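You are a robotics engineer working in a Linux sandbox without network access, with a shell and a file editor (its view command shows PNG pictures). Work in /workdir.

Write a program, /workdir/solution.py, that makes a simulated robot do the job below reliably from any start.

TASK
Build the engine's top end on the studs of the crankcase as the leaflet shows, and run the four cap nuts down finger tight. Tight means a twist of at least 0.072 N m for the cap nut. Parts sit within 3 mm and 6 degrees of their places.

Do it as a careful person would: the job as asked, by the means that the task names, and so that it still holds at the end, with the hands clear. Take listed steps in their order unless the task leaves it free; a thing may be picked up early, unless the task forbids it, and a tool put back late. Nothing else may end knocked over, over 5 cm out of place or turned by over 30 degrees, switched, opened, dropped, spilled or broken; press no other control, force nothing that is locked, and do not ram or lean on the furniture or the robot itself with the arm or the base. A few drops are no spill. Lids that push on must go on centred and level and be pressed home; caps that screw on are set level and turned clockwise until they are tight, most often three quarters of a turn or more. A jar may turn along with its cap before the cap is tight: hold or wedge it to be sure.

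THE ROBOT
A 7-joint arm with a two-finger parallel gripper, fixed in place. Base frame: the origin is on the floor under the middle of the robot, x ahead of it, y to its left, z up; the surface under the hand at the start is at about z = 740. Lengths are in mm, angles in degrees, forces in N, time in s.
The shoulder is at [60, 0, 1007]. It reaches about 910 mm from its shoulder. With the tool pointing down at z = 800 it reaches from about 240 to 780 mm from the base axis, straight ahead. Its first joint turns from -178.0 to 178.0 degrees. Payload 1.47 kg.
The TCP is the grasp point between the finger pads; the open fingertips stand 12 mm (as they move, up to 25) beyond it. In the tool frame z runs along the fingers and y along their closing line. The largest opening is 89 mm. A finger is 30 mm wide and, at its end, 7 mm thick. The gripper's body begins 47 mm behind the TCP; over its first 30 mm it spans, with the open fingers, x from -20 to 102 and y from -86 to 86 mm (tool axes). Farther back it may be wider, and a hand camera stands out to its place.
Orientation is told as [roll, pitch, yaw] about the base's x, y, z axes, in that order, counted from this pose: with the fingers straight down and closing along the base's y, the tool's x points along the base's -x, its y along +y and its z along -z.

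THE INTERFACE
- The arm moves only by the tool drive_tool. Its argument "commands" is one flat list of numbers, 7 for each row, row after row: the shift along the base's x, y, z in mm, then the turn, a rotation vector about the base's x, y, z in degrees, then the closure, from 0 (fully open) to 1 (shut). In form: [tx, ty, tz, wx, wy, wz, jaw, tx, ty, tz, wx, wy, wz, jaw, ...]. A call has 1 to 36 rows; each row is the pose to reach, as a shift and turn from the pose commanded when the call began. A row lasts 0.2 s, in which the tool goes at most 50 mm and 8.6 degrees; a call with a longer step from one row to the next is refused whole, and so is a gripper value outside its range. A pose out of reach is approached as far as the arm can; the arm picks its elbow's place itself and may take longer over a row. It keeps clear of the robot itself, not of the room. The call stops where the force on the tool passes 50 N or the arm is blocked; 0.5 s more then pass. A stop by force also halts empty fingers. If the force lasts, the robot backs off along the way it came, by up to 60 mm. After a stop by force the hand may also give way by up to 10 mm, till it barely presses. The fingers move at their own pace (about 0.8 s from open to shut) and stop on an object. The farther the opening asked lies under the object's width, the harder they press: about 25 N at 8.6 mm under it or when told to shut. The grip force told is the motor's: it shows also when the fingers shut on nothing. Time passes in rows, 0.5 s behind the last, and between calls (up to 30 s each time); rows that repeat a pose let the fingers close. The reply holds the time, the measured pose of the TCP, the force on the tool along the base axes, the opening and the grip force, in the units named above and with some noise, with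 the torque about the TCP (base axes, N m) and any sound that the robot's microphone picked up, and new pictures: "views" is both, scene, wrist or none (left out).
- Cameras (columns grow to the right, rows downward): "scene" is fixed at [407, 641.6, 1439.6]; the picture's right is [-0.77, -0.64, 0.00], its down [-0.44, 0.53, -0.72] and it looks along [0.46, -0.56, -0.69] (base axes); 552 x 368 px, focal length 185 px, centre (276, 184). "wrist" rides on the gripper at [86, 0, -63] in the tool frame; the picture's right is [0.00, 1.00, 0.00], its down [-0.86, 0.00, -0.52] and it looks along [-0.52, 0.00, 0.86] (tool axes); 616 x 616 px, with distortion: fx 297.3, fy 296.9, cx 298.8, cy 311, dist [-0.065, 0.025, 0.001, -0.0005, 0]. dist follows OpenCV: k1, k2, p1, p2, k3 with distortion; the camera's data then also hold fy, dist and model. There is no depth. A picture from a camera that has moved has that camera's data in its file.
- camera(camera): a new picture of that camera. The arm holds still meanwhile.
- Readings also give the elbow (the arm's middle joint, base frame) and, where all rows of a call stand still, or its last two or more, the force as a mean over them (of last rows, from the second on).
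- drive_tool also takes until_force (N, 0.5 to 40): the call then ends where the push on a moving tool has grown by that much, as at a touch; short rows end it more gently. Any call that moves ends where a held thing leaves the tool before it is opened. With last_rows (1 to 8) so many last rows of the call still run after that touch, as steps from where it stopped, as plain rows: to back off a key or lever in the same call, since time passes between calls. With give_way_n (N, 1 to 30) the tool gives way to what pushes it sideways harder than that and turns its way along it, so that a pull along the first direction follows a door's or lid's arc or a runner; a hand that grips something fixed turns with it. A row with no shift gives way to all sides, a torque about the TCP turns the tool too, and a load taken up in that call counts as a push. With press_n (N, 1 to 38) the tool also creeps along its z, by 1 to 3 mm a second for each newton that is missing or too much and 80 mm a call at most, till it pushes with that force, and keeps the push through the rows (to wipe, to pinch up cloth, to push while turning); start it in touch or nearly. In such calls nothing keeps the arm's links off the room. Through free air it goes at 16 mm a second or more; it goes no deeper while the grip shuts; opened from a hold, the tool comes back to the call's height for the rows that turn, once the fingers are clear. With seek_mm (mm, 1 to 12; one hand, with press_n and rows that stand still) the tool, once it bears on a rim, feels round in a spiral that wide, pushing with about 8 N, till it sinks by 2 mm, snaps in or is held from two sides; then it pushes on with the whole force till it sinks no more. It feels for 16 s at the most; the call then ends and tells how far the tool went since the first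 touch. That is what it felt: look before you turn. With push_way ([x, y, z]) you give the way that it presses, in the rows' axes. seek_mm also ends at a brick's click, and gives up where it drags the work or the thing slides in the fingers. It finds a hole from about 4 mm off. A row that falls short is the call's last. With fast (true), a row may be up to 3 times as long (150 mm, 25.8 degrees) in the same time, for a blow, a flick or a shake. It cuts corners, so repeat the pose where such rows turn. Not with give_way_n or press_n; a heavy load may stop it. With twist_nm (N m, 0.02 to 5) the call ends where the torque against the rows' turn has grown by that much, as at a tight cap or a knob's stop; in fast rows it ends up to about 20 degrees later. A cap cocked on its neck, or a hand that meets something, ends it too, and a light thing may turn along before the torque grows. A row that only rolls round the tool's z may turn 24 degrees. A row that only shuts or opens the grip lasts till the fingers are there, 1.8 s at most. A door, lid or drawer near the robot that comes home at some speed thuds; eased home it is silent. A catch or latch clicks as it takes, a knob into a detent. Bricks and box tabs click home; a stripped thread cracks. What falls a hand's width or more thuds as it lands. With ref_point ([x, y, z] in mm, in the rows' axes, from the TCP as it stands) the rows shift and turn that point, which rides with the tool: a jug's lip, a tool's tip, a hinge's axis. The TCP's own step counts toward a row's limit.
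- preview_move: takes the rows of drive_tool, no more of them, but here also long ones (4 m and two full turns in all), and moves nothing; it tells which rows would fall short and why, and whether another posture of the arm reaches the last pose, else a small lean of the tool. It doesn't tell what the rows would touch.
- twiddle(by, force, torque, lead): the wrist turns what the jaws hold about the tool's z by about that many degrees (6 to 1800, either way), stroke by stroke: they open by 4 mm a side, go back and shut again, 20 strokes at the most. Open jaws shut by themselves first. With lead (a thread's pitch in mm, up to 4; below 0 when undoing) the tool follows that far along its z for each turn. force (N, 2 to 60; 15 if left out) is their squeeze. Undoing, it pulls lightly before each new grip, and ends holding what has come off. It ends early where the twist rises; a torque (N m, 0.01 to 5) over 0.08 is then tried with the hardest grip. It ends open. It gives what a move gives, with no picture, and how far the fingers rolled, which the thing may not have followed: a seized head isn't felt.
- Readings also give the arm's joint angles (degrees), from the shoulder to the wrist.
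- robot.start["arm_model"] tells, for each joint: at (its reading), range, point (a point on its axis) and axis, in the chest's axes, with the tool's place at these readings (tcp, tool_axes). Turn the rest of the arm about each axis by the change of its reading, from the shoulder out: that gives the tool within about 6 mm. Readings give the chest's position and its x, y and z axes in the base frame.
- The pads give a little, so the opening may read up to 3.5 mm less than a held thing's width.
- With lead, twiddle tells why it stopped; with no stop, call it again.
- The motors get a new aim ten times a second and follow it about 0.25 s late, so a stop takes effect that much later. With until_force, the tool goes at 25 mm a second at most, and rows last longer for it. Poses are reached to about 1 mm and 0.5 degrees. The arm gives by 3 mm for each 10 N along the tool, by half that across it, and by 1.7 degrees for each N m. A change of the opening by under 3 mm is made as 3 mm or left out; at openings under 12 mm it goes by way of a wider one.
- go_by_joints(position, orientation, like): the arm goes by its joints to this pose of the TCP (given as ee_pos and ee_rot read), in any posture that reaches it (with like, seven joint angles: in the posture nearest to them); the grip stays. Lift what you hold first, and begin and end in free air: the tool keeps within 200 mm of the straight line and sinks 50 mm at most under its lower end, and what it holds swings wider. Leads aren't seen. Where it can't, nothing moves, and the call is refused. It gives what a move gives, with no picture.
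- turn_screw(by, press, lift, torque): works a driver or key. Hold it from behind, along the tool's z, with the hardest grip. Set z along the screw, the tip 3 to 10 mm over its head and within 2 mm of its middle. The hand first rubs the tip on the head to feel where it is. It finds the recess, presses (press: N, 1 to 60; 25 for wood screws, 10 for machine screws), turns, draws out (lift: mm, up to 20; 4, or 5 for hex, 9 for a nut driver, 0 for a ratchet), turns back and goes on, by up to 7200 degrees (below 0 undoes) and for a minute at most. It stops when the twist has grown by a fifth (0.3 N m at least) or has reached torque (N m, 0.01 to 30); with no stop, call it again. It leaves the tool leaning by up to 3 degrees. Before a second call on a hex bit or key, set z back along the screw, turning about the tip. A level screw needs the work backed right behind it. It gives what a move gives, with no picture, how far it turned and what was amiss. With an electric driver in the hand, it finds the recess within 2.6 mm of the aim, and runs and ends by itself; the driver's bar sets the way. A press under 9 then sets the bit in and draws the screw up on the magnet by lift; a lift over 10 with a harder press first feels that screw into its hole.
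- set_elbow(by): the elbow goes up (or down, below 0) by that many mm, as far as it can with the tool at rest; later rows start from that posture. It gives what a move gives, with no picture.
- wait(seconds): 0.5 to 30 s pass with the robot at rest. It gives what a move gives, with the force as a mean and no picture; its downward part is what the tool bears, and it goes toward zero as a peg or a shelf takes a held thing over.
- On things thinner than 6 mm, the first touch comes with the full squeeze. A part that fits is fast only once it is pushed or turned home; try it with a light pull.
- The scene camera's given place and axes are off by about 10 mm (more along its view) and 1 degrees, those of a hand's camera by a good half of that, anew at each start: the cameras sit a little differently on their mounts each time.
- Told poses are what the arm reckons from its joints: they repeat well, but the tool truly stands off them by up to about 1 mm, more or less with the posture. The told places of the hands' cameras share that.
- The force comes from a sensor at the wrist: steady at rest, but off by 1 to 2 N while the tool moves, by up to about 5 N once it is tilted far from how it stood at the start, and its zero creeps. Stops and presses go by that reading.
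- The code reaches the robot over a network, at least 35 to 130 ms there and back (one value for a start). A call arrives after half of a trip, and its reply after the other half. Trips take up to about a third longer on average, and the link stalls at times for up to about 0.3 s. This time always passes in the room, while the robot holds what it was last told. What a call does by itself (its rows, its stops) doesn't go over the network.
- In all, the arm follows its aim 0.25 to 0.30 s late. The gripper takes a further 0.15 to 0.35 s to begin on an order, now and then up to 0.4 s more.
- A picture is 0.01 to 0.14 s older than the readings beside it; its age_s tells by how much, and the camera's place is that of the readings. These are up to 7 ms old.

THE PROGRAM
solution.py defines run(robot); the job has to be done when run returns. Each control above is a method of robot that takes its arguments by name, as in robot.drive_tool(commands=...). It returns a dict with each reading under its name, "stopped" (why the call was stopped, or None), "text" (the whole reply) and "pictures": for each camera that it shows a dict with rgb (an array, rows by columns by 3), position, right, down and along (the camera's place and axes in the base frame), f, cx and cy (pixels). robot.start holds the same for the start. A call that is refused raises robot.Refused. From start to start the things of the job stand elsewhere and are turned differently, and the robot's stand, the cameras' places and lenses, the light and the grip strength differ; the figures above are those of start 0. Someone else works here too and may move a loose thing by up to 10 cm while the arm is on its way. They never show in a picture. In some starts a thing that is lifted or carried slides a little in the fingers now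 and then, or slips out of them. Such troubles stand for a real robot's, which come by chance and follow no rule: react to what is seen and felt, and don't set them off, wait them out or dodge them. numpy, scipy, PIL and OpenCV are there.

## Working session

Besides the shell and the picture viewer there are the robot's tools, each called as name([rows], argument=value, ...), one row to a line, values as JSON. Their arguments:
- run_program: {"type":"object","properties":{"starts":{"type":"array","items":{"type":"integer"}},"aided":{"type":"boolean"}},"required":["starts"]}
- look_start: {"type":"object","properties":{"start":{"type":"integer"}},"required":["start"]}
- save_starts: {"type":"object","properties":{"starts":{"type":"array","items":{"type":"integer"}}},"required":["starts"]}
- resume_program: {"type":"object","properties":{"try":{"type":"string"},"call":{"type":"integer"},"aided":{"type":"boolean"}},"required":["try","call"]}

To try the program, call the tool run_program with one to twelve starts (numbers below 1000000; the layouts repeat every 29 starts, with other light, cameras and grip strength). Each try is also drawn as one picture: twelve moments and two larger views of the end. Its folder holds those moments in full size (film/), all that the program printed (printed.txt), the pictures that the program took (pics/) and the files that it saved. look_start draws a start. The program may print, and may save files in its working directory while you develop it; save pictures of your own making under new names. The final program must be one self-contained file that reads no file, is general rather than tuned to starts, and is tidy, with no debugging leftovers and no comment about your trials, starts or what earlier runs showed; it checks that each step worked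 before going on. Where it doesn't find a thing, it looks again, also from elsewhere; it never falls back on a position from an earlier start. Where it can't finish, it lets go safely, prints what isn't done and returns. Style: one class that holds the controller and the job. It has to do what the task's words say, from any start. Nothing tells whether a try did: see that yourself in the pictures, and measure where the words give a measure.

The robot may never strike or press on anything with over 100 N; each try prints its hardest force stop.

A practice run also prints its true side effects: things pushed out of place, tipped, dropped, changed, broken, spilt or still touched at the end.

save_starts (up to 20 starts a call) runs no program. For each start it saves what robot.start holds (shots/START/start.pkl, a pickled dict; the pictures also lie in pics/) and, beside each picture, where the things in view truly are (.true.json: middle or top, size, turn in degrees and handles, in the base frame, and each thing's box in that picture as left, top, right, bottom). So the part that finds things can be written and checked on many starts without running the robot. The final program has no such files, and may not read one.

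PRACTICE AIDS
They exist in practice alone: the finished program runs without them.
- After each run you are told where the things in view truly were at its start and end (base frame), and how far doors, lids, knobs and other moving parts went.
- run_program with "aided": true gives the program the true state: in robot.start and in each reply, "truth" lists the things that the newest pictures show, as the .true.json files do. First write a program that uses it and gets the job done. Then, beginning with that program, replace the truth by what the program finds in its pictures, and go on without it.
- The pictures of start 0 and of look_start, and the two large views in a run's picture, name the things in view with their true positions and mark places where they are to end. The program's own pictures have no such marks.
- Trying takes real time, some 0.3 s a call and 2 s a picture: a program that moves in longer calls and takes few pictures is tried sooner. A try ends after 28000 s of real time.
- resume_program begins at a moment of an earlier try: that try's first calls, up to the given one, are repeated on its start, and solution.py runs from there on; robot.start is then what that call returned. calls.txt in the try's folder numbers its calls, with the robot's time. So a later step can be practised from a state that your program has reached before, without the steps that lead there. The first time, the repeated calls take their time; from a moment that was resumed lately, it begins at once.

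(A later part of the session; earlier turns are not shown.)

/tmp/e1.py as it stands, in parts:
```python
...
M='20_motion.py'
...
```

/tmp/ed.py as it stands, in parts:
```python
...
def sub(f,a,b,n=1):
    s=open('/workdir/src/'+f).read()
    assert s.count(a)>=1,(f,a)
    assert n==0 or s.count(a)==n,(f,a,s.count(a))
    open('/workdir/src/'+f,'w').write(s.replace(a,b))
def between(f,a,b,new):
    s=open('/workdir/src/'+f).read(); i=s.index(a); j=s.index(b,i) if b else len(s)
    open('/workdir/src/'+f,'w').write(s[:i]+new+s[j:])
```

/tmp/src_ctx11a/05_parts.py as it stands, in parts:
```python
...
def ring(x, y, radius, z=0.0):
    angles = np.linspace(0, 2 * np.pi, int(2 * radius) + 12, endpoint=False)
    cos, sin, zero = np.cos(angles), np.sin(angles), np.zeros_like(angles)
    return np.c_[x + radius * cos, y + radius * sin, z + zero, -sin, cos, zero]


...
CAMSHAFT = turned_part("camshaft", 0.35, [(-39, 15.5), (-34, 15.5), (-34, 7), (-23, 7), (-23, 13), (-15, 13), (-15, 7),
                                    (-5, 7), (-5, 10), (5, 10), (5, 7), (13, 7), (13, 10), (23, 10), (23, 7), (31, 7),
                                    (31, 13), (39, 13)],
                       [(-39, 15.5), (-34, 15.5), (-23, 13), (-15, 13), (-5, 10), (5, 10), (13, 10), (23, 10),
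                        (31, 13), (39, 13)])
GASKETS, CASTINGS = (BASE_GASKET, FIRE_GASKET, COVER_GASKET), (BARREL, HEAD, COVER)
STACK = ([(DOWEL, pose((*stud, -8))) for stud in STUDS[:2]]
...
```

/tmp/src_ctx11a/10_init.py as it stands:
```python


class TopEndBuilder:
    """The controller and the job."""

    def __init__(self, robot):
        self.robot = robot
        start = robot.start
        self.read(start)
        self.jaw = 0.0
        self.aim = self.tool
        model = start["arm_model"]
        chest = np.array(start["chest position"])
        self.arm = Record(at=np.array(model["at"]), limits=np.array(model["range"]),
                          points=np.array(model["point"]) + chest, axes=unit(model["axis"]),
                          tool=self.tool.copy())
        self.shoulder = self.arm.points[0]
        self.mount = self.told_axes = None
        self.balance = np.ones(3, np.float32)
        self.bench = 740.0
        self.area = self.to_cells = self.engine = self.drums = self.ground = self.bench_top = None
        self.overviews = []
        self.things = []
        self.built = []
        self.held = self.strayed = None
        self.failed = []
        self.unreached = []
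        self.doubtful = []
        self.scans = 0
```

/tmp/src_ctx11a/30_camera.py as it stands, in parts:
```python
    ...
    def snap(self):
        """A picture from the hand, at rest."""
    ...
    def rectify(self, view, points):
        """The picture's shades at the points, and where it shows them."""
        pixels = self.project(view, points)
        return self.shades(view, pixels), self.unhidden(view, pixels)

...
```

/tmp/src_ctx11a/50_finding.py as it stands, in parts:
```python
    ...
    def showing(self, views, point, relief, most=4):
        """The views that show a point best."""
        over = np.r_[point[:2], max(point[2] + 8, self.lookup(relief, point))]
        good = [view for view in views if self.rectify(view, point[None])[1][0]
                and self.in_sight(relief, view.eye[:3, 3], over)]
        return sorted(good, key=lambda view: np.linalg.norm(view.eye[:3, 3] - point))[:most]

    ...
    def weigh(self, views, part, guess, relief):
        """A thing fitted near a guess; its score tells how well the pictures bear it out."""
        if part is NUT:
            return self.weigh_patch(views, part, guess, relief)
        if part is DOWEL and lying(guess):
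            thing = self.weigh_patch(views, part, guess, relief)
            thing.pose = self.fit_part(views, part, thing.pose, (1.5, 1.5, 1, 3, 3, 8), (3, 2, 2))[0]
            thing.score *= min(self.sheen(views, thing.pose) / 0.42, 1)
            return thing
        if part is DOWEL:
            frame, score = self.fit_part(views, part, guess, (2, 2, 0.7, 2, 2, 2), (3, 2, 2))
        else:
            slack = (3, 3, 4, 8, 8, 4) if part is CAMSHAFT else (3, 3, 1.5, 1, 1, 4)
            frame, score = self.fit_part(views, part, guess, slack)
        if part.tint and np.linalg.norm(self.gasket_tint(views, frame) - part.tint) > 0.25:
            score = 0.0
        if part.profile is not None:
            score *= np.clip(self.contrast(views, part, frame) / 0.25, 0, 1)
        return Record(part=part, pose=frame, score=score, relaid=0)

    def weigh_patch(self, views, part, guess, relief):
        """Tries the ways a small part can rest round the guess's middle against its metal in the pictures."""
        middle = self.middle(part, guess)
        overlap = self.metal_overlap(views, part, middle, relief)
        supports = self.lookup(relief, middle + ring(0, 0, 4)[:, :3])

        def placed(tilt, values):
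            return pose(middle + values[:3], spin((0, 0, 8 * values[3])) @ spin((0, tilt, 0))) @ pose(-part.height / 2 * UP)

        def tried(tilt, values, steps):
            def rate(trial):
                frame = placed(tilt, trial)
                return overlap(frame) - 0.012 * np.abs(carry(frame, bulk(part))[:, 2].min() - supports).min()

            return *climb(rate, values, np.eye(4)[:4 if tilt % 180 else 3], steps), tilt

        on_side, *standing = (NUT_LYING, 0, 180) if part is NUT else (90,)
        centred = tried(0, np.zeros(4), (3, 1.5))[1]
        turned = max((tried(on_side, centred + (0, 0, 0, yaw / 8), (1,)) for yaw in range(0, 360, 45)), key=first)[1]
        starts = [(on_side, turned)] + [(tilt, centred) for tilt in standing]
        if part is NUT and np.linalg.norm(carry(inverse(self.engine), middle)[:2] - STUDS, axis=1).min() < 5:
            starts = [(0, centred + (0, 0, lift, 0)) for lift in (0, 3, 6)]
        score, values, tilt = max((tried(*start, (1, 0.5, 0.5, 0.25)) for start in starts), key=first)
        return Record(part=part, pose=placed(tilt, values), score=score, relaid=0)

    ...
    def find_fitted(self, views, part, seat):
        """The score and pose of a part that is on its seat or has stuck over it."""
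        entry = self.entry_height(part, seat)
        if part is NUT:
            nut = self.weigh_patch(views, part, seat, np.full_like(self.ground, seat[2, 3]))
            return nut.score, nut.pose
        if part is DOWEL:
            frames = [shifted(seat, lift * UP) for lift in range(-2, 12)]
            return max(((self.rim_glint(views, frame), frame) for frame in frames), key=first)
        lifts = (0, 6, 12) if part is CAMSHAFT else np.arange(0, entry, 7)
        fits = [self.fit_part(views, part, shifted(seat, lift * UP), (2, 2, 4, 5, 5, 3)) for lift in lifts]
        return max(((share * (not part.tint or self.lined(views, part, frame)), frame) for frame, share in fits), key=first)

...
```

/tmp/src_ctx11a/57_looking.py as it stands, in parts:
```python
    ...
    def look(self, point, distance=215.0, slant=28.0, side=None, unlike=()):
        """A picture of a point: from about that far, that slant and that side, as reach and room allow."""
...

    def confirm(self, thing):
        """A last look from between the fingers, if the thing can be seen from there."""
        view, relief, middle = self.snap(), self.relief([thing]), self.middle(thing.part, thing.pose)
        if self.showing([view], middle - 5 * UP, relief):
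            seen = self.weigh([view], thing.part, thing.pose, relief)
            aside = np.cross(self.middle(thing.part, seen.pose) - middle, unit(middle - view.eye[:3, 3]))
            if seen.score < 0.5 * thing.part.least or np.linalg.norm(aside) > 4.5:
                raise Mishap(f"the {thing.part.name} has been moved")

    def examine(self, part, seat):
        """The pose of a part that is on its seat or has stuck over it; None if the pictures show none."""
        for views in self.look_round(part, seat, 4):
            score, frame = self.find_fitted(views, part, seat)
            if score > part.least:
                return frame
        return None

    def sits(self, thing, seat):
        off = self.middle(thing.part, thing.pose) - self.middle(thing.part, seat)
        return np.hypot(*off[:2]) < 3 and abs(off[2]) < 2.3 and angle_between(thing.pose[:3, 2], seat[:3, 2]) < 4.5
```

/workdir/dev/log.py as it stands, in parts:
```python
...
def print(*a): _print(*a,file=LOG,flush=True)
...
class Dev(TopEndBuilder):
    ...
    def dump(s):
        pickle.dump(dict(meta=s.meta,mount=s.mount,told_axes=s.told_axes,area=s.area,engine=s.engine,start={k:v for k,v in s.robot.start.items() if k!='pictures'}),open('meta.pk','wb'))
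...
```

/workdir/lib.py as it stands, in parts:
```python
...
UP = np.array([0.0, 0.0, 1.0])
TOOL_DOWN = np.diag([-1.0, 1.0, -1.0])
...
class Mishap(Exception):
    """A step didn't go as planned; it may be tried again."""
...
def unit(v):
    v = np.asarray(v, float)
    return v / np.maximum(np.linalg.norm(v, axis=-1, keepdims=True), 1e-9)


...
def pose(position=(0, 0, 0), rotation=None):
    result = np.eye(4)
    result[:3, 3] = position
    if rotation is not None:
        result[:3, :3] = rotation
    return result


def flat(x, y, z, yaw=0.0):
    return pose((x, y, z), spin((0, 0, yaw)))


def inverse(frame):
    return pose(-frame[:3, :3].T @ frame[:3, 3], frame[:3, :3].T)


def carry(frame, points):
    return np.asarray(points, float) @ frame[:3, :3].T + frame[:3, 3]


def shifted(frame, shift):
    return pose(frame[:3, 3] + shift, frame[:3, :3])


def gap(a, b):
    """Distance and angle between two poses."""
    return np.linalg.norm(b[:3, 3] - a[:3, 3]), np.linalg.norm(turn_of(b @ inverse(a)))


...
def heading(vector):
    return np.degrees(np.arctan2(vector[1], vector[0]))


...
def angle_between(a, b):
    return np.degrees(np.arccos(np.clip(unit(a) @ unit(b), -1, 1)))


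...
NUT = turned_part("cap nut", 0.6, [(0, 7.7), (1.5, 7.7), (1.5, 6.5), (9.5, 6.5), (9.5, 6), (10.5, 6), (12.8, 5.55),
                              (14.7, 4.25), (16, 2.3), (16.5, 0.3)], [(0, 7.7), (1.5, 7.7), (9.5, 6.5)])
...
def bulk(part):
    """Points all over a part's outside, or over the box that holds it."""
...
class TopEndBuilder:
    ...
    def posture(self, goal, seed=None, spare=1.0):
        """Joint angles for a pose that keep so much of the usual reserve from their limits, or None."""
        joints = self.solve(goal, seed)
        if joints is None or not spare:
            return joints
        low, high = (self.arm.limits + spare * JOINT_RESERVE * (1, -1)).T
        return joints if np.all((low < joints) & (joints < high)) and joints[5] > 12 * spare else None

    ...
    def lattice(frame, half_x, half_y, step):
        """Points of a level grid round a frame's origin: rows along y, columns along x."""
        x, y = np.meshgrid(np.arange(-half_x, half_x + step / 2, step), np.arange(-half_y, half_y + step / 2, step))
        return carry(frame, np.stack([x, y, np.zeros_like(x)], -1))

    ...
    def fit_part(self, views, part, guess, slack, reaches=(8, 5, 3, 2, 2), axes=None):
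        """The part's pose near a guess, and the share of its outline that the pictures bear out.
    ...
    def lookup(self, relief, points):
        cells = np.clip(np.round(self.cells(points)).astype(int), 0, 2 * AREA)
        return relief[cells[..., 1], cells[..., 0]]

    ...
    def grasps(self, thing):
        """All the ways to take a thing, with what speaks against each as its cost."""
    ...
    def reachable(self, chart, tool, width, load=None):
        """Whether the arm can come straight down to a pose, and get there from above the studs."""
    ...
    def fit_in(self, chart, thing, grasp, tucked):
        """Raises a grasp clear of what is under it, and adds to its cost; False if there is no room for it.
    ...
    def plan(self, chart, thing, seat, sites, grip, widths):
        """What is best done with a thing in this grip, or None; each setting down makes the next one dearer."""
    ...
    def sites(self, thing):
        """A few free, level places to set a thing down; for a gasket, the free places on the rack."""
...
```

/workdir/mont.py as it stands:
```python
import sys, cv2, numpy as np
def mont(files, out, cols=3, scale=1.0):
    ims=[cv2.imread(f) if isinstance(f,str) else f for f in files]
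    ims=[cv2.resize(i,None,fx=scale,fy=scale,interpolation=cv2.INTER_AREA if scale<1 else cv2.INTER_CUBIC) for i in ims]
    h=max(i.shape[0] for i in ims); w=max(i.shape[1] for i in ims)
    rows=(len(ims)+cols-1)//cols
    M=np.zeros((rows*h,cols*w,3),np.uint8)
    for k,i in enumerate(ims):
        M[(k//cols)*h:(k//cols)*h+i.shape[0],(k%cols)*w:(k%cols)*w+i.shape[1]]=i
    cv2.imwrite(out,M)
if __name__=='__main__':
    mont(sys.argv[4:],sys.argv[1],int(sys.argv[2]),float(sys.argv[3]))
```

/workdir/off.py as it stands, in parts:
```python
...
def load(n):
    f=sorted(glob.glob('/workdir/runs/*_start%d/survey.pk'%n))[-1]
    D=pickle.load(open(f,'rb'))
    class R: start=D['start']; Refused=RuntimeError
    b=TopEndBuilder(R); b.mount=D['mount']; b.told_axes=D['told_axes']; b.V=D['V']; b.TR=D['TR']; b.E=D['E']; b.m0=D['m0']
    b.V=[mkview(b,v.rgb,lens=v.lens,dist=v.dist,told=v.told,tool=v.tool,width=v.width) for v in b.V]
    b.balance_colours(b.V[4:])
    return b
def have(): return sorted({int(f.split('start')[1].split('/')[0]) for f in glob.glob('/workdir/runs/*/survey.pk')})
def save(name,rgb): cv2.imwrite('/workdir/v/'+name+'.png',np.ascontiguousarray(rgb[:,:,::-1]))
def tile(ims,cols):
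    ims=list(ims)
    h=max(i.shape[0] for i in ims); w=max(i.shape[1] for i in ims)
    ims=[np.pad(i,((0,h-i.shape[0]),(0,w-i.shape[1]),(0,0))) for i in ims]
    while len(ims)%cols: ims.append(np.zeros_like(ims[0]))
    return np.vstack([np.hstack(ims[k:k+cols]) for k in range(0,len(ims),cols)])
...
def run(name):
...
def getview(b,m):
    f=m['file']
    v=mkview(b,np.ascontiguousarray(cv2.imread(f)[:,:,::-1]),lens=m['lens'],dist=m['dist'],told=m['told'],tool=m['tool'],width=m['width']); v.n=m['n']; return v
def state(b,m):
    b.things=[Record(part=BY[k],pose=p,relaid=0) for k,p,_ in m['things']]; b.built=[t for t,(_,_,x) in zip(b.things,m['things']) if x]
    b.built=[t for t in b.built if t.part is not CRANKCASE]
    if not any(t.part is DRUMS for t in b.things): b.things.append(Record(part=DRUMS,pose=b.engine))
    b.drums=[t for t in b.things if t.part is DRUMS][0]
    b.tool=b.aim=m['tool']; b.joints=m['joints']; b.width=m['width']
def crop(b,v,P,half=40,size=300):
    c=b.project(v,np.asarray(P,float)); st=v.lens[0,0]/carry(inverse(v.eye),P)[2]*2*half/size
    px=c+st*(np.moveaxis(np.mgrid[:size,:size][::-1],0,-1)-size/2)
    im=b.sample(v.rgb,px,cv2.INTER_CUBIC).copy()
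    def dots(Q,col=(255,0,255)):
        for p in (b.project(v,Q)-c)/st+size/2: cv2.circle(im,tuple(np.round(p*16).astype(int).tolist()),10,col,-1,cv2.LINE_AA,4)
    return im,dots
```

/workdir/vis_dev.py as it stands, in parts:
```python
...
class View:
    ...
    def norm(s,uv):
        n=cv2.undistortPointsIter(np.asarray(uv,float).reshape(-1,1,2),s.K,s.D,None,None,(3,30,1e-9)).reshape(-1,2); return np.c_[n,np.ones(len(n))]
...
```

```bash
cd /workdir && cat > /tmp/e3.py <<'EOF'
import sys
sys.path.insert(0,'/tmp')
from ed import *
F='50_finding.py'
sub(F,'''        else:
            slack = (3, 3, 4, 8, 8, 4) if part is CAMSHAFT else (3, 3, 1.5, 1, 1, 4)
            frame, score = self.fit_part(views, part, guess, slack)
''','''        elif part is CAMSHAFT:
            frame, score = self.fit_camshaft(views, guess, (3, 3, 4, 8, 8, 4))
        else:
            frame, score = self.fit_part(views, part, guess, (3, 3, 1.5, 1, 1, 4))
''')
sub(F,'''    def weigh_patch(self''','''    def fit_camshaft(self, views, guess, slack):
        """The camshaft's bands look alike from both ends; its black sprocket tells which way round it lies."""
        def sprocket_shade(frame):
            samples = (self.rectify(view, carry(frame, SPROCKET))[0].max(-1) for view in views)
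            return np.prod([np.percentile(shades, 35) for shades in samples])

        frame, share = self.fit_part(views, CAMSHAFT, guess, slack)
        if sprocket_shade(frame @ END_FOR_END) < sprocket_shade(frame):
            return self.fit_part(views, CAMSHAFT, frame @ END_FOR_END, slack)
        return frame, share

    def weigh_patch(self''')
sub(F,'''        lifts = (0, 6, 12) if part is CAMSHAFT else np.arange(0, entry, 7)
        fits = [self.fit_part(views, part, shifted(seat, lift * UP), (2, 2, 4, 5, 5, 3)) for lift in lifts]
''','''        slack = (2, 2, 4, 5, 5, 3)
        if part is CAMSHAFT:
            fits = [self.fit_camshaft(views, shifted(seat, lift * UP), slack) for lift in (0, 6, 12)]
        else:
            fits = [self.fit_part(views, part, shifted(seat, lift * UP), slack) for lift in np.arange(0, entry, 7)]
''')
sub('05_parts.py','''GASKETS, CASTINGS =''','''SPROCKET = np.vstack([ring(0, 0, radius, -36.5)[:, :3] for radius in (10, 13)])
END_FOR_END = pose((0, 0, 16), TOOL_DOWN)
GASKETS, CASTINGS =''')
L='57_looking.py'
between(L,'''    def confirm(self''','''    def examine(self''','''    def confirm(self, thing):
        """A last look from between the fingers, unless the thing was found at this place again after such a look."""
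        relief, middle = self.relief([thing]), self.middle(thing.part, thing.pose)
        if any(np.linalg.norm(middle - place) < 4 for place in self.questioned):
            return
        if views := self.showing([self.snap()], middle - 5 * UP, relief):
            seen = self.weigh(views, thing.part, thing.pose, relief)
            aside = np.cross(self.middle(thing.part, seen.pose) - middle, unit(middle - views[0].eye[:3, 3]))
            if seen.score < 0.5 * thing.part.least or np.linalg.norm(aside) > 4.5:
                self.questioned.append(middle)
                raise Mishap(f"the {thing.part.name} may have been moved")

''')
sub(L,'''        return np.hypot(*off[:2]) < 3 and abs(off[2]) < 2.3 and angle_between(thing.pose[:3, 2], seat[:3, 2]) < 4.5
''','''        errors = np.hypot(*off[:2]), abs(off[2]), angle_between(thing.pose[:3, 2], seat[:3, 2])
        return np.all(np.less(errors, (4, 3.5, 6) if thing.part is CAMSHAFT else (3, 2.3, 4.5)))
''')
sub('10_init.py','''        self.doubtful = []
''','''        self.doubtful = []
        self.questioned = []
''')
EOF
python3 /tmp/e3.py && ./mk.sh log.py && sed -n '/def rectify/,/^$/p;/def shades/,/^$/p;/def sample/,/^$/p' src/30_camera.py; head -50 runs/050_start26/log.txt | cut -c1-200; sed -n '/Stopped/q;p' runs/050_start26/log.txt | tail -24 | cut -c1-200
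```

```text
    def sample(image, pixels, mode=cv2.INTER_LINEAR):
        flat_pixels = np.asarray(pixels, np.float32).reshape(-1, 2)
        count = len(flat_pixels)
        padded = np.resize(flat_pixels, (count // 512 + 1, 512, 2))
        values = cv2.remap(image, padded, None, mode, borderMode=cv2.BORDER_REPLICATE)
        return values.reshape(-1, *image.shape[2:])[:count].reshape(*np.shape(pixels)[:-1], *image.shape[2:])

    def shades(self, view, pixels):
        return self.sample(view.shades, pixels) * (self.balance / SHADE_STEPS)

    def rectify(self, view, points):
        """The picture's shades at the points, and where it shows them."""
        pixels = self.project(view, points)
        return self.shades(view, pixels), self.unhidden(view, pixels)

  83 cal 3853
  83 stock bk0.99 rk0.78 bl1.00 hd0.98 cr0.96 bt0.92 ft0.88 ct0.94 ct0.53 ct0.93 ct0.84 ct0.82 ct0.64 dl0.83 dl0.69 dl0.66 dl0.64
  83 engine [480.4 339.3 840. ] -44.9
  83 shut in cap nut [10, -78, 8] r465
 130   locate cap nut [10, -79, 8] r464 moved 0.7 
 130   DRAG cap nut [10, -79, 8] r464 [  4.7 -26.6   0. ] [0. 0.]
the fingertips do not find the top of the cap nut; trying again
 204 stock bk0.98 rk0.76 bl0.85 hd0.95 cr0.97 bt0.91 ft0.89 ct0.94 ct0.59 ct0.85 ct0.84 ct0.78 ct0.65 dl0.78 dl0.67 dl0.66 dl0.59
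 204 shut in cap nut [10, -78, 8] r464
 242   locate cap nut [10, -78, 8] r464 moved 0.4 
 242   DRAG cap nut [10, -78, 8] r464 [  4.7 -26.6   0. ] [0. 0.]
the fingertips do not find the top of the cap nut; trying again
 325 stock bk0.97 rk0.80 bl0.99 hd0.99 cr0.92 bt0.92 ft0.86 ct0.91 ct0.60 ct0.90 ct0.85 ct0.84 ct0.77 dl0.80 dl0.75 dl0.65 dl0.59
 325 shut in cap nut [11, -78, 8] r464
 356   locate cap nut [10, -78, 8] r464 moved 0.4 
 356   DRAG cap nut [10, -78, 8] r464 [  4.7 -26.6   0. ] [0. 0.]
the fingertips do not find the top of the cap nut; trying again
 434 stock bk0.96 rk0.81 bl1.00 hd0.99 cr0.90 bt0.89 ft0.89 ct0.94 ct0.46 ct0.84 ct0.80 ct0.78 ct0.67 dl0.73 dl0.69 dl0.64 dl0.62
 434 shut in cap nut [10, -78, 8] r464
 468   locate cap nut [10, -78, 8] r465 moved 0.4 
 468   DRAG cap nut [10, -78, 8] r465 [  4.7 -26.6   0. ] [0. 0.]
the fingertips do not find the top of the cap nut; trying again
 552 stock bk0.95 rk0.69 bl0.98 hd0.98 cr0.95 bt0.92 ft0.88 ct0.93 ct0.62 ct0.88 ct0.84 ct0.83 ct0.65 dl0.69 dl0.68 dl0.60 dl0.59
 552 shut in cap nut [11, -79, 8] r464
 590   locate cap nut [10, -79, 8] r464 moved 0.9 
 590   DRAG cap nut [10, -79, 8] r464 [  4.7 -26.6   0. ] [0. 0.]
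the fingertips do not find the top of the cap nut; trying again
 668 stock bk0.99 rk0.83 bl0.99 hd0.98 cr0.92 bt0.91 ft0.87 ct0.91 ct0.59 ct0.89 ct0.80 ct0.72 ct0.66 dl0.68 dl0.66 dl0.61 dl0.60
 668 shut in cap nut [9, -78, 8] r465
 703   locate cap nut [10, -78, 8] r464 moved 0.3 
 703   DRAG cap nut [10, -78, 8] r464 [  4.7 -26.6   0. ] [0. 0.]
the fingertips do not find the top of the cap nut; trying again
 781 stock bk0.99 rk0.76 bl1.00 hd0.99 cr0.97 bt0.90 ft0.91 ct0.95 ct0.58 ct0.83 ct0.78 ct0.73 ct0.68 dl0.80 dl0.67 dl0.67 dl0.60
 781 shut in cap nut [11, -79, 8] r464
 821   locate cap nut [10, -78, 8] r464 moved 0.6 
 821   DRAG cap nut [10, -78, 8] r464 [  4.7 -26.6   0. ] [0. 0.]
the fingertips do not find the top of the cap nut; trying again
 892 stock bk0.98 rk0.72 bl1.00 hd0.98 cr0.96 bt0.92 ft0.87 ct0.90 ct0.54 ct0.91 ct0.84 ct0.81 ct0.73 dl0.68 dl0.66 dl0.62 dl0.54
 892 shut in cap nut [10, -78, 8] r465
 925   locate cap nut [10, -78, 8] r464 moved 0.4 
 925   DRAG cap nut [10, -78, 8] r464 [  4.7 -26.6   0. ] [0. 0.]
      #347 drive z776.7 F[0.4, -0.5, 0.8] w0.0 stopped in row 7: the force on the tool changed by as much as was asked; the commanded pose now lies on the row's line, as far along as the tool got {"jo
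 943   rubbed [  9.2 -97.7 -63.3] -> [  29.8 -112.1  -63.9] [-2.   2.9  7.2]
 978   locate cap nut [19, -79, 8] r465 moved 18.2 
 978 shut in cap nut [19, -79, 8] r465
 998   locate cap nut [19, -80, 8] r465 moved 0.5 
 998   DRAG cap nut [19, -80, 8] r465 [  4.7 -26.6   0. ] [0. 0.]
the fingertips do not find the top of the cap nut; trying again
1083 stock bk0.88 rk0.77 bl0.98 hd0.97 cr0.93 bt0.92 ft0.89 ct0.92 ct0.57 ct0.83 ct0.83 ct0.81 ct0.79 dl0.77 dl0.76 dl0.74 dl0.63
1083 shut in cap nut [19, -80, 8] r465
4004   locate cap nut [27, -80, 7] r466 moved 0.7 
4004   DRAG cap nut [27, -80, 7] r466 [-15.4 -18.4   0. ] [ 0.  -0.1]
the fingertips do not find the top of the cap nut; trying again
4092 stock bk0.90 rk0.79 ct0.83
4114   locate cap nut [26, -80, 8] r466 moved 0.9 
4114   DRAG cap nut [26, -80, 8] r466 [-15.4 -18.4   0. ] [ 0.  -0.1]
the fingertips do not find the top of the cap nut; trying again
4197 stock bk0.99 rk0.78 ct0.84
4216   locate cap nut [26, -80, 8] r466 moved 0.9 
4216   DRAG cap nut [26, -80, 8] r466 [-15.4 -18.4   0. ] [ 0.  -0.1]
the fingertips do not find the top of the cap nut; trying again
4308 stock bk0.90 rk0.74
4332 stock bk1.00 rk0.77 ct0.85
4362   locate cap nut [27, -80, 8] r466 moved 0.6 
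4362   DRAG cap nut [27, -80, 8] r466 [-15.4 -18.4   0. ] [ 0.  -0.1]
the fingertips do not find the top of the cap nut; trying again
4450 stock bk0.98 rk0.75 ct0.83
4475   locate cap nut [26, -80, 8] r466 moved 0.2 
4475   DRAG cap nut [26, -80, 8] r466 [-15.4 -18.4   0. ] [ 0.  -0.1]
the fingertips do not find the top of the cap nut; trying again
4553 stock bk0.95 rk0.81 ct0.68
4576   locate cap nut [26, -80, 8] r467 moved 0.4 
4576   DRAG cap nut [26, -80, 8] r467 [-15.4 -18.4   0. ] [ 0.  -0.1]
the fingertips do not find the top of the cap nut; trying again
```

```bash
cd /workdir && cat > /tmp/c5.py <<'EOF'
import sys; sys.path.insert(0,'/workdir')
from off import *
ims=[]
b=run('050_start26')
ms=[m for m in b.M if m['tag']=='locate' and m['info'][0]=='cap nut']
print([m['n'] for m in ms][:12])
for m in ms[:2]+ms[-2:]:
    F=m['info'][1]; v=getview(b,m); im,d=crop(b,v,F[:3,3],50,400); d(carry(F,NUT.lines[::2,:3])); ims.append(im)
    print(carry(inverse(b.engine),F[:3,3]),F[:3,2])
b=run('050_start27')
ms=[m for m in b.M if m['tag']=='locate' and m['info'][0]=='cap nut']
for m in ms[:2]+ms[-2:]:
    F=m['info'][1]; v=getview(b,m); im,d=crop(b,v,F[:3,3],50,400); d(carry(F,NUT.lines[::2,:3])); ims.append(im)
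    print(carry(inverse(b.engine),F[:3,3]),F[:3,2])
save('c1',tile(ims,4))
EOF
python3 /tmp/c5.py; grep -v "^ *#" runs/050_start27/log.txt | cut -c1-130 | head -40;  grep -v "^ *#" runs/050_start27/log.txt | cut -c1-130 | tail -12; grep -n "drive_tool" runs/050_start26/moves.txt | sed -n '30,48p' | cut -c1-200
```

```text
[41, 46, 80, 85, 126, 130, 168, 173, 211, 217, 254, 259]
[  6.91 -76.81 -92.1 ] [-0.79 -0.6  -0.14]
[  6.91 -76.81 -92.1 ] [-0.79 -0.6  -0.14]
[ 22.95 -77.67 -92.35] [-0.87 -0.46 -0.14]
[ 22.95 -77.67 -92.35] [-0.87 -0.46 -0.14]
[-312.69   65.83  -92.1 ] [ 0.87 -0.46 -0.14]
[-312.69   65.83  -92.1 ] [ 0.87 -0.46 -0.14]
[-310.28   81.36  -92.35] [-0.99  0.02 -0.14]
[-310.28   81.36  -92.35] [-0.99  0.02 -0.14]
  97 cal 3977
  97 stock bk0.97 rk0.75 bl0.85 hd0.92 cr0.93 bt0.84 ft0.87 ct0.92 ct0.59 ct0.82 ct0.74 ct0.75 ct0.73 dl0.75 dl0.70 dl0.71 dl0.55
  97 engine [480.1 300.8 840. ] -90.07
  97 shut in cap nut [-314, 54, 8] r783
 143   locate cap nut [-313, 54, 8] r782 moved 0.6 
the cap nut can't be got at; trying again
 203 stock bk0.94 rk0.74 bl0.81 hd0.93 cr0.93 bt0.81 ft0.89 ct0.91 ct0.62 ct0.80 ct0.76 ct0.70 ct0.74 dl0.71 dl0.69 dl0.67 dl0.61
 203 shut in cap nut [-313, 54, 8] r782
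 241   locate cap nut [-312, 53, 15] r781 moved 6.9 
 241   take cap nut lean -45 roll 0 open 28 cost 17.9 PARK 
 255   confirm 0.80 [-0.5  1.   2.8] 
the fingers did not get the cap nut; trying again
 318 stock bk0.91 rk0.65 bl0.81 hd0.94 cr0.88 bt0.81 ft0.83 ct0.87 ct0.59 ct0.82 ct0.74 ct0.73 ct0.70 dl0.68 dl0.66 dl0.62 dl0.55
 318 shut in cap nut [-314, 58, 8] r785
 356   locate cap nut [-315, 58, 8] r786 moved 0.3 
the cap nut can't be got at; trying again
 408 stock bk0.88 rk0.71 bl0.83 hd0.90 cr0.93 bt0.82 ft0.87 ct0.88 ct0.66 ct0.81 ct0.78 ct0.71 ct0.73 dl0.70 dl0.69 dl0.64 dl0.52
 408 shut in cap nut [-287, -60, 8] r699
 447   locate cap nut [-287, -60, 8] r699 moved 0.6 
 447   take cap nut lean -35 roll 8 open 25 cost 30.0 PARK 
 461   confirm 0.82 [1.  0.5 1.5] 
 473   held w14.1
 498   parked cap nut [-85, -154, 20] r478
 498 shut in cap nut [-313, 70, 8] r791
 519   locate cap nut [-314, 58, 8] r785 moved 11.8 
the cap nut can't be got at; trying again
 591 stock bk0.97 rk0.71 bl0.77 hd0.91 cr0.93 bt0.84 ft0.87 ct0.87 ct0.53 ct0.83 ct0.83 ct0.80 ct0.69 dl0.73 dl0.66 dl0.58 dl0.39
 591 == dowel #238 real 652
 632   locate dowel [177, -188, 0] r258 moved 0.8 
 632   take dowel lean -40 roll 0 open 23 cost 4.7 seat 
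 648   confirm 0.85 [-0.6 -0.5 -0.1] 
 657   held w9.9
 668   inspect [0. 0. 0.] [0. 0. 0.] 
 682   lowered to +0.3 [-0.1  0.8 -0.9]
 704   fitted 0.63 [0. 0. 0.] tilt 0.0
 704   examined True 
 704 == dowel #285 real 715
 719   locate dowel [192, -156, 0] r277 moved 0.7 
 719   take dowel lean 24 roll 0 open 23 cost 5.5 seat 
 732   confirm 0.66 [-0.1  0.2 -0. ] 
2986 stock ct0.90 bk0.96 rk0.76
the cap nut can't be got at; trying again
3045 stock ct0.90 bk0.93 rk0.78
the cap nut can't be got at; trying again
3101 stock ct0.90 bk0.81 rk0.84
the cap nut can't be got at; trying again
3162 stock ct0.90 bk0.83 rk0.82
the cap nut can't be got at; trying again
3217 stock ct0.90 bk0.92 rk0.86
the cap nut can't be got at; trying again
Stopped: the cap nut can't be got at. Not fitted: cap nut.
real 2355 cpu 285 MB 351
34:34 drive_tool 1 {'views': 'wrist'} t 74.2 [497.4, 343.3, 1060.5] [0.0, 1.0, 174.5] F [-0.06, 0.13, -0.25] w 88.8 0.0 q [37.9, 15.1, 0.6, 82.7, -0.9, 81.5, 44.2]
35:35 drive_tool 13 {} t 77.5 [477.5, 366.7, 1060.7] [0.2, 1.2, -95.2] F [0.4, -0.1, -0.2] w 88.8 0.0 q [31.6, 15.1, 11.3, 83.1, -2.3, 81.1, -42.0]
36:36 drive_tool 1 {'views': 'wrist'} t 78.4 [477.5, 366.8, 1060.7] [0.2, 1.2, -95.3] F [0.3, -0.03, -0.27] w 88.8 0.0 q [31.6, 15.1, 11.3, 83.1, -2.3, 81.1, -41.8]
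37:37 drive_tool 13 {} t 81.7 [454.2, 346.4, 1060.8] [0.0, 1.3, -5.3] F [0.0, -0.4, -0.2] w 88.8 0.1 q [23.3, 10.4, 19.8, 89.2, -2.6, 81.9, -131.5]
38:38 drive_tool 1 {'views': 'wrist'} t 82.6 [454.3, 346.5, 1060.7] [0.0, 1.3, -5.4] F [0.02, 0.07, -0.28] w 88.8 0.0 q [23.3, 10.5, 19.8, 89.1, -2.6, 81.9, -131.3]
39:39 drive_tool 4 {} t 114.2 [378.3, 279.9, 1083.2] [0.1, 1.2, -5.5] F [0.0, -0.4, -0.4] w 88.8 0.0 q [21.2, -10.5, 17.6, 108.4, 4.1, 82.4, -136.6]
40:40 drive_tool 7 {} t 116.3 [378.4, 280.7, 908.8] [0.0, 1.3, -5.4] F [0.0, -0.1, -0.2] w 88.8 0.0 q [22.1, -4.0, 18.7, 131.1, 2.8, 53.6, -135.6]
41:41 drive_tool 1 {'views': 'wrist'} t 117.1 [378.0, 279.8, 908.6] [0.0, 1.2, -5.4] F [0.05, -0.01, -0.29] w 88.8 0.1 q [22.1, -4.2, 18.6, 131.4, 2.8, 53.5, -135.6]
42:42 drive_tool 3 {} t 118.6 [378.0, 280.0, 983.7] [0.1, 1.2, -5.5] F [-0.1, -0.3, -0.4] w 88.8 0.2 q [22.1, -9.2, 17.8, 123.4, 4.1, 66.1, -136.6]
43:43 drive_tool 22 {} t 123.7 [402.4, 252.5, 984.6] [0.3, -0.7, -157.9] F [0.1, -0.1, -0.4] w 88.8 0.0 q [9.5, -9.4, 25.4, 123.0, 4.2, 66.3, 10.8]
44:44 drive_tool 17 {} t 127.7 [419.3, 229.0, 983.4] [0.0, 1.3, 84.7] F [-0.2, 0.3, -0.3] w 88.8 0.0 q [-1.1, -9.8, 32.2, 122.9, 4.5, 66.2, 124.2]
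45:45 drive_tool 3 {} t 129.0 [419.1, 229.3, 908.0] [0.1, 1.4, 84.9] F [-0.3, 0.1, -0.3] w 88.8 0.0 q [-0.9, -4.1, 33.5, 130.8, 1.5, 53.5, 126.7]
46:46 drive_tool 1 {'views': 'wrist'} t 129.8 [419.3, 229.1, 908.5] [0.0, 1.3, 84.8] F [-0.09, -0.08, -0.11] w 88.8 0.0 q [-0.9, -4.2, 33.4, 130.9, 1.6, 53.4, 126.7]
47:47 drive_tool 1 {} t 136.1 [419.3, 229.2, 908.5] [0.0, 1.3, 84.8] F [-0.14, -0.08, -0.08] w 0.0 23.0 q [-0.9, -4.2, 33.4, 130.9, 1.6, 53.4, 126.7]
48:48 drive_tool 2 {} t 137.2 [419.3, 229.2, 908.5] [0.0, 1.3, 84.8] F [-0.15, -0.1, -0.06] w 0.0 22.8 q [-0.9, -4.2, 33.4, 130.9, 1.6, 53.4, 126.7]
49:49 drive_tool 4 {} t 138.8 [417.8, 263.6, 911.0] [0.1, 0.0, 60.0] F [-0.2, -0.1, -0.3] w 0.0 22.8 q [0.2, -1.1, 36.0, 127.7, 0.9, 53.3, 155.6]
50:50 drive_tool 1 {} t 139.6 [417.2, 263.5, 885.8] [0.1, 0.1, 60.1] F [-0.1, 0.3, -0.1] w 0.0 22.8 q [0.5, 1.5, 36.0, 129.7, -1.1, 49.2, 157.0]
51:51 drive_tool 4 {'until_force': 7} t 144.3 [417.8, 263.4, 785.4] [0.1, 0.1, 60.1] F [-0.1, -0.3, -0.1] w 0.0 23.1 q [4.6, 15.8, 31.1, 133.7, -14.6, 33.6, 166.8]
52:52 drive_tool 1 {} t 145.1 [417.8, 263.5, 785.8] [0.1, 0.0, 60.1] F [0.04, -0.2, -0.2] w 0.0 22.7 q [4.6, 15.8, 31.1, 133.7, -14.6, 33.6, 166.8]
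```

View /workdir/v/c1.png

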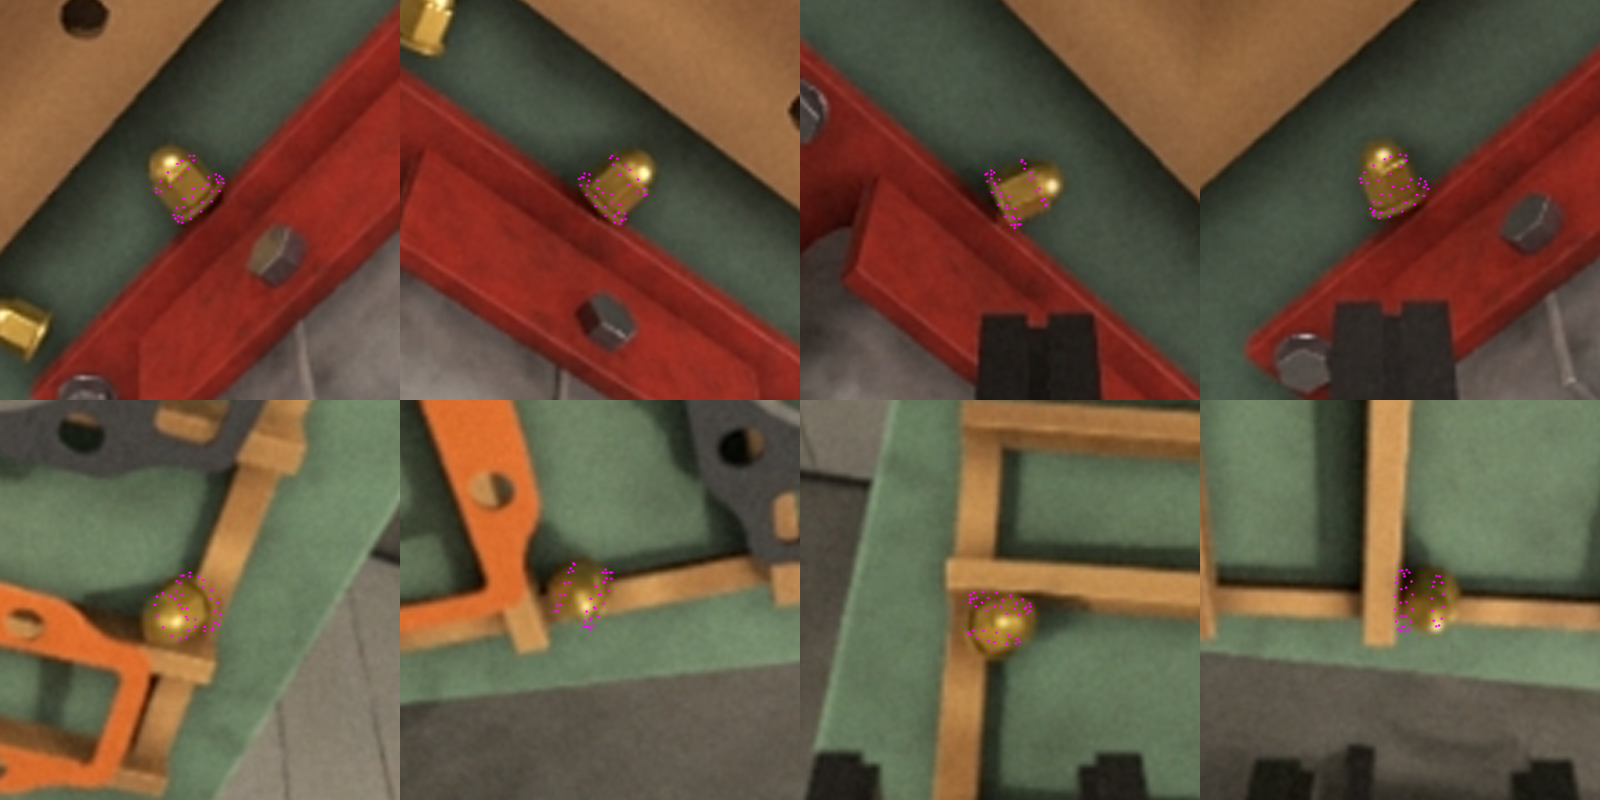

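```bash
cd /workdir && cat > /tmp/c6.py <<'EOF'
import sys; sys.path.insert(0,'/workdir')
from off import *
import collections
def why(b,t,seat=None):
    chart=b.chart([t]); sites=b.sites(t); C=collections.Counter(); print('sites',len(sites))
    for g in b.grasps(t):
        if not b.fit_in(chart,t,g,False): C['nofit']+=1; continue
        if b.posture(g.tool) is None: C['noposture']+=1; continue
        if not b.reachable(chart,g.tool,g.opening,carry(g.grip,bulk(t.part))): C['unreach']+=1; continue
        if not b.plan(chart,t,None,sites,g.grip,g.widths): C['noplan']+=1; continue
        C['ok']+=1
    print(C)
if __name__=='__main__':
  b=run('050_start26'); m=[m for m in b.M if m['n']==46][0]; state(b,m)
  t=min([t for t in b.things if t.part is NUT],key=lambda t:gap(t.pose,m['info'][1])[0])
  print([(o.part.name,carry(inverse(b.engine),o.pose[:3,3]).round()) for o in b.things if gap(o.pose,t.pose)[0]<200])
  why(b,t)
  rel=b.relief([t]); G=b.lattice(flat(*t.pose[:2,3],740,heading(b.engine[:3,0])),40,40,4); print((b.lookup(rel,G)-740).astype(int)[::-1])
  b=run('050_start27'); m=[m for m in b.M if m['tag']=='locate' and m['info'][0]=='cap nut'][-1]; state(b,m)
  t=min([t for t in b.things if t.part is NUT],key=lambda t:gap(t.pose,m['info'][1])[0]); why(b,t)
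EOF
python3 /tmp/c6.py
```

```text
[('crankcase', array([ 0.,  0., -0.])), ("the crankcase's round ends", array([0., 0., 0.])), ('block', array([  -7., -150.,  -88.])), ('head', array([181.,  -9., -49.])), ('camshaft', array([-121.,   28.,  -88.])), ('cap nut', array([ 188.,  -91., -100.])), ('cap nut', array([  7., -77., -92.])), ('cap nut', array([ 68., -83., -92.]))]
sites 4
Counter({'nofit': 3472})
[[99 99 99 99 99 99 99 99 99 99 99 99 99 99 99 99 99 99 99 90 80]
 [90 90 90 90 90 90 90 90 90 90 90 90 90 90 90 90 90 90 90 90 80]
 [80 80 80 80 80 80 80 80 80 80 80 80 80 80 80 80 80 80 80 80 80]
 [80 80 80 80 80 80 80 80 80 80 80 80 80 80 80 80 80 80 80 80 80]
 [80 80 80 80 80 80 80 80 80 80 80 80 80 80 80 80 80 80 80 80 80]
 [49 49 49 49 49 49 49 49 49 49 49 49 49 49 49 49 49 49 49 49 49]
 [49 49 49 49 49 49 49 49 49 49 49 49 49 49 49 49 49 49 49 49 49]
 [ 7  7  7  7  7 42 42 42 42  7  7  7  7  7  7  7  7  7  7  7  7]
 [ 7  7  7  7  7 42 42 42 42  7  7  7  7  7  7  7  7  7  7  7  7]
 [ 0  0  7  0  0  0  0  7  0  0  0  0  0  0  0  0  0  0  0  0  0]
 [ 0  0  0  0  0  0  0  0  0  0  0  0  0  0  0  0  0  0  0  0  0]
 [ 0  0  0  0  0  0  0  0  0  0  0  0  0  0  0  0  0  0  0  0  0]
 [ 0  0  0  0  0  0  0  0  0  0  0  0  0  0  0  0  0  0  0  0  0]
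 [ 0  0  0  0  0  0  0  0  0  0  0  0  0  0  0  0  0  0  0  0  0]
 [ 0  0  0  0  0  0  0  0  0  0  0  0  0  0  0  0  0  0  0  0  0]
 [ 0  0  0  0  0  0  0  0  0  0  0  0  0  0  0  0  0  0  0  0  0]
 [ 0  0  0  0  0  0  0  0  0  0  0  0  0  0  0  0  0  0  0  0  0]
 [ 0  0  0  0  0  0  0  0  0  0  0  0  0  0  0  0  0  0  0  0  0]
 [12 12 12 12 12 12 12 12 12 12 12 12 12 12 12 12 12 12 12 12 12]
 [12 12 12 12 12 12 12 12 12 12 12 12 12 12 12 12 12 12 12 12 12]
 [12 12 12 12 12 12 12 12 12 12 12 12 12 12 12 12 12 12 12 12 12]]
sites 4
Counter({'nofit': 3472})
```

```bash
cd /workdir && cat > /tmp/n1.py <<'EOF'
import sys; sys.path.insert(0,'/workdir')
from off import *
import os,json
# nut locate pairs with truth in aided runs
out=[]
for d in sorted(glob.glob('/workdir/runs/0[345]*')):
    if not os.path.exists(d+'/meta.pk') or not os.path.exists(d+'/ground.pk'): continue
    r=d.split('/')[-1]; D=pickle.load(open(d+'/meta.pk','rb')); M=D['meta']
    if len(M)<20 or M[0]['tag']!='survey': continue
    for i in range(1,len(M)-1):
        a,m=M[i-1],M[i]
        if m['tag']=='locate' and a['tag']=='locate' and m['info'][0]=='cap nut' and M[i+1]['tag']!='locate':
            T=[t for t in m['truth'] if t['name']=='cap nut']
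            if not T: continue
            t=min(T,key=lambda t:np.linalg.norm(m['info'][1][:3,3]-t['centre']))
            if np.linalg.norm(m['info'][1][:3,3]-t['centre'])<25: out.append((r,a['n'],m['n'],t))
pickle.dump(out,open('/tmp/nutlist.pk','wb'))
import collections
print(len(out),sorted(collections.Counter(t.get('tilt',0) for *_,t in out).items()))
print([(r,t['tilt'],t['centre'][2]) for r,_,_,t in out if 6<t.get('tilt',0)<88 or 108<t.get('tilt',0)<174])
# distribution of nuts in area frame
P=[]
for n in have():
    b=load(n)
    for t in b.TR:
        if t['name']=='cap nut': P.append((n,*carry(inverse(b.E),t['centre']).round().astype(int).tolist(),t.get('tilt',0)))
print(P)
EOF
python3 /tmp/n1.py
```

```text
253 [(0, 203), (8, 1), (32, 1), (33, 1), (95, 1), (100, 29), (101, 12), (110, 1), (148, 1), (180, 3)]
[('041_start71', 32, 755.0), ('041_start71', 110, 747.0), ('042_start89', 148, 748.0), ('044_start119', 8, 761.0), ('044_start129', 33, 755.0)]
[(0, -282, 113, 8, 0), (0, -22, 108, 8, 0), (0, 112, 110, 8, 0), (0, -120, -18, 8, 0), (1, 64, -47, 16, 0), (1, -293, 61, 8, 0), (1, 111, 101, 8, 0), (1, -338, -157, 8, 180), (2, -326, 119, 8, 0), (2, -123, -36, 8, 0), (2, -320, -151, 8, 0), (2, 316, -154, 8, 0), (3, -201, 7, 21, 9), (3, -269, -5, 22, 0), (3, -286, -152, 22, 0), (3, -154, 4, 8, 0), (4, -237, 83, 6, 101), (4, -343, -135, 6, 100), (4, 82, -211, 8, 0), (4, -94, -89, 6, 100), (5, -293, -57, 22, 0), (5, -45, -136, 20, 0), (5, -106, 155, 8, 0), (5, -150, -21, 7, 95), (6, 5, 118, 8, 0), (6, -222, -225, 6, 101), (6, -139, 104, 8, 0), (6, -1, 158, 8, 0), (7, -263, 57, 8, 0), (7, -128, 97, 8, 0), (7, -206, -89, 22, 0), (7, -78, 106, 8, 0), (8, 110, -94, 6, 101), (8, -188, 120, 6, 100), (8, -305, -43, 22, 0), (8, -128, 43, 8, 0), (10, -246, 22, 22, 0), (10,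 -194, -138, 12, 0), (10, -278, -118, 8, 0), (10, 31, -93, 8, 0), (12, -274, 81, 6, 100), (12, -37, 116, 8, 0), (12, 139, -203, 8, 0), (12, 126, -118, 20, 0), (14, 158, -118, 6, 101), (14, 123, -47, 8, 0), (14, -184, -183, 8, 0), (14, -261, 79, 6, 101), (16, -267, 66, 6, 101), (16, -25, -156, 20, 0), (16, 309, -156, 8, 0), (16, -222, -190, 20, 0), (17, 146, -193, 7, 95), (17, -235, -149, 22, 0), (17, -118, 130, 8, 0), (17, -251, 68, 22, 0), (18, -159, -6, 8, 0), (18, -211, -107, 8, 0), (18, -303, -41, 22, 0), (18, 175, -170, 8, 0), (19, 132, -219, 8, 0), (19, -149, -29, 8, 0), (19, -141, 125, 8, 0), (19, -221, -208, 8, 0)]
```

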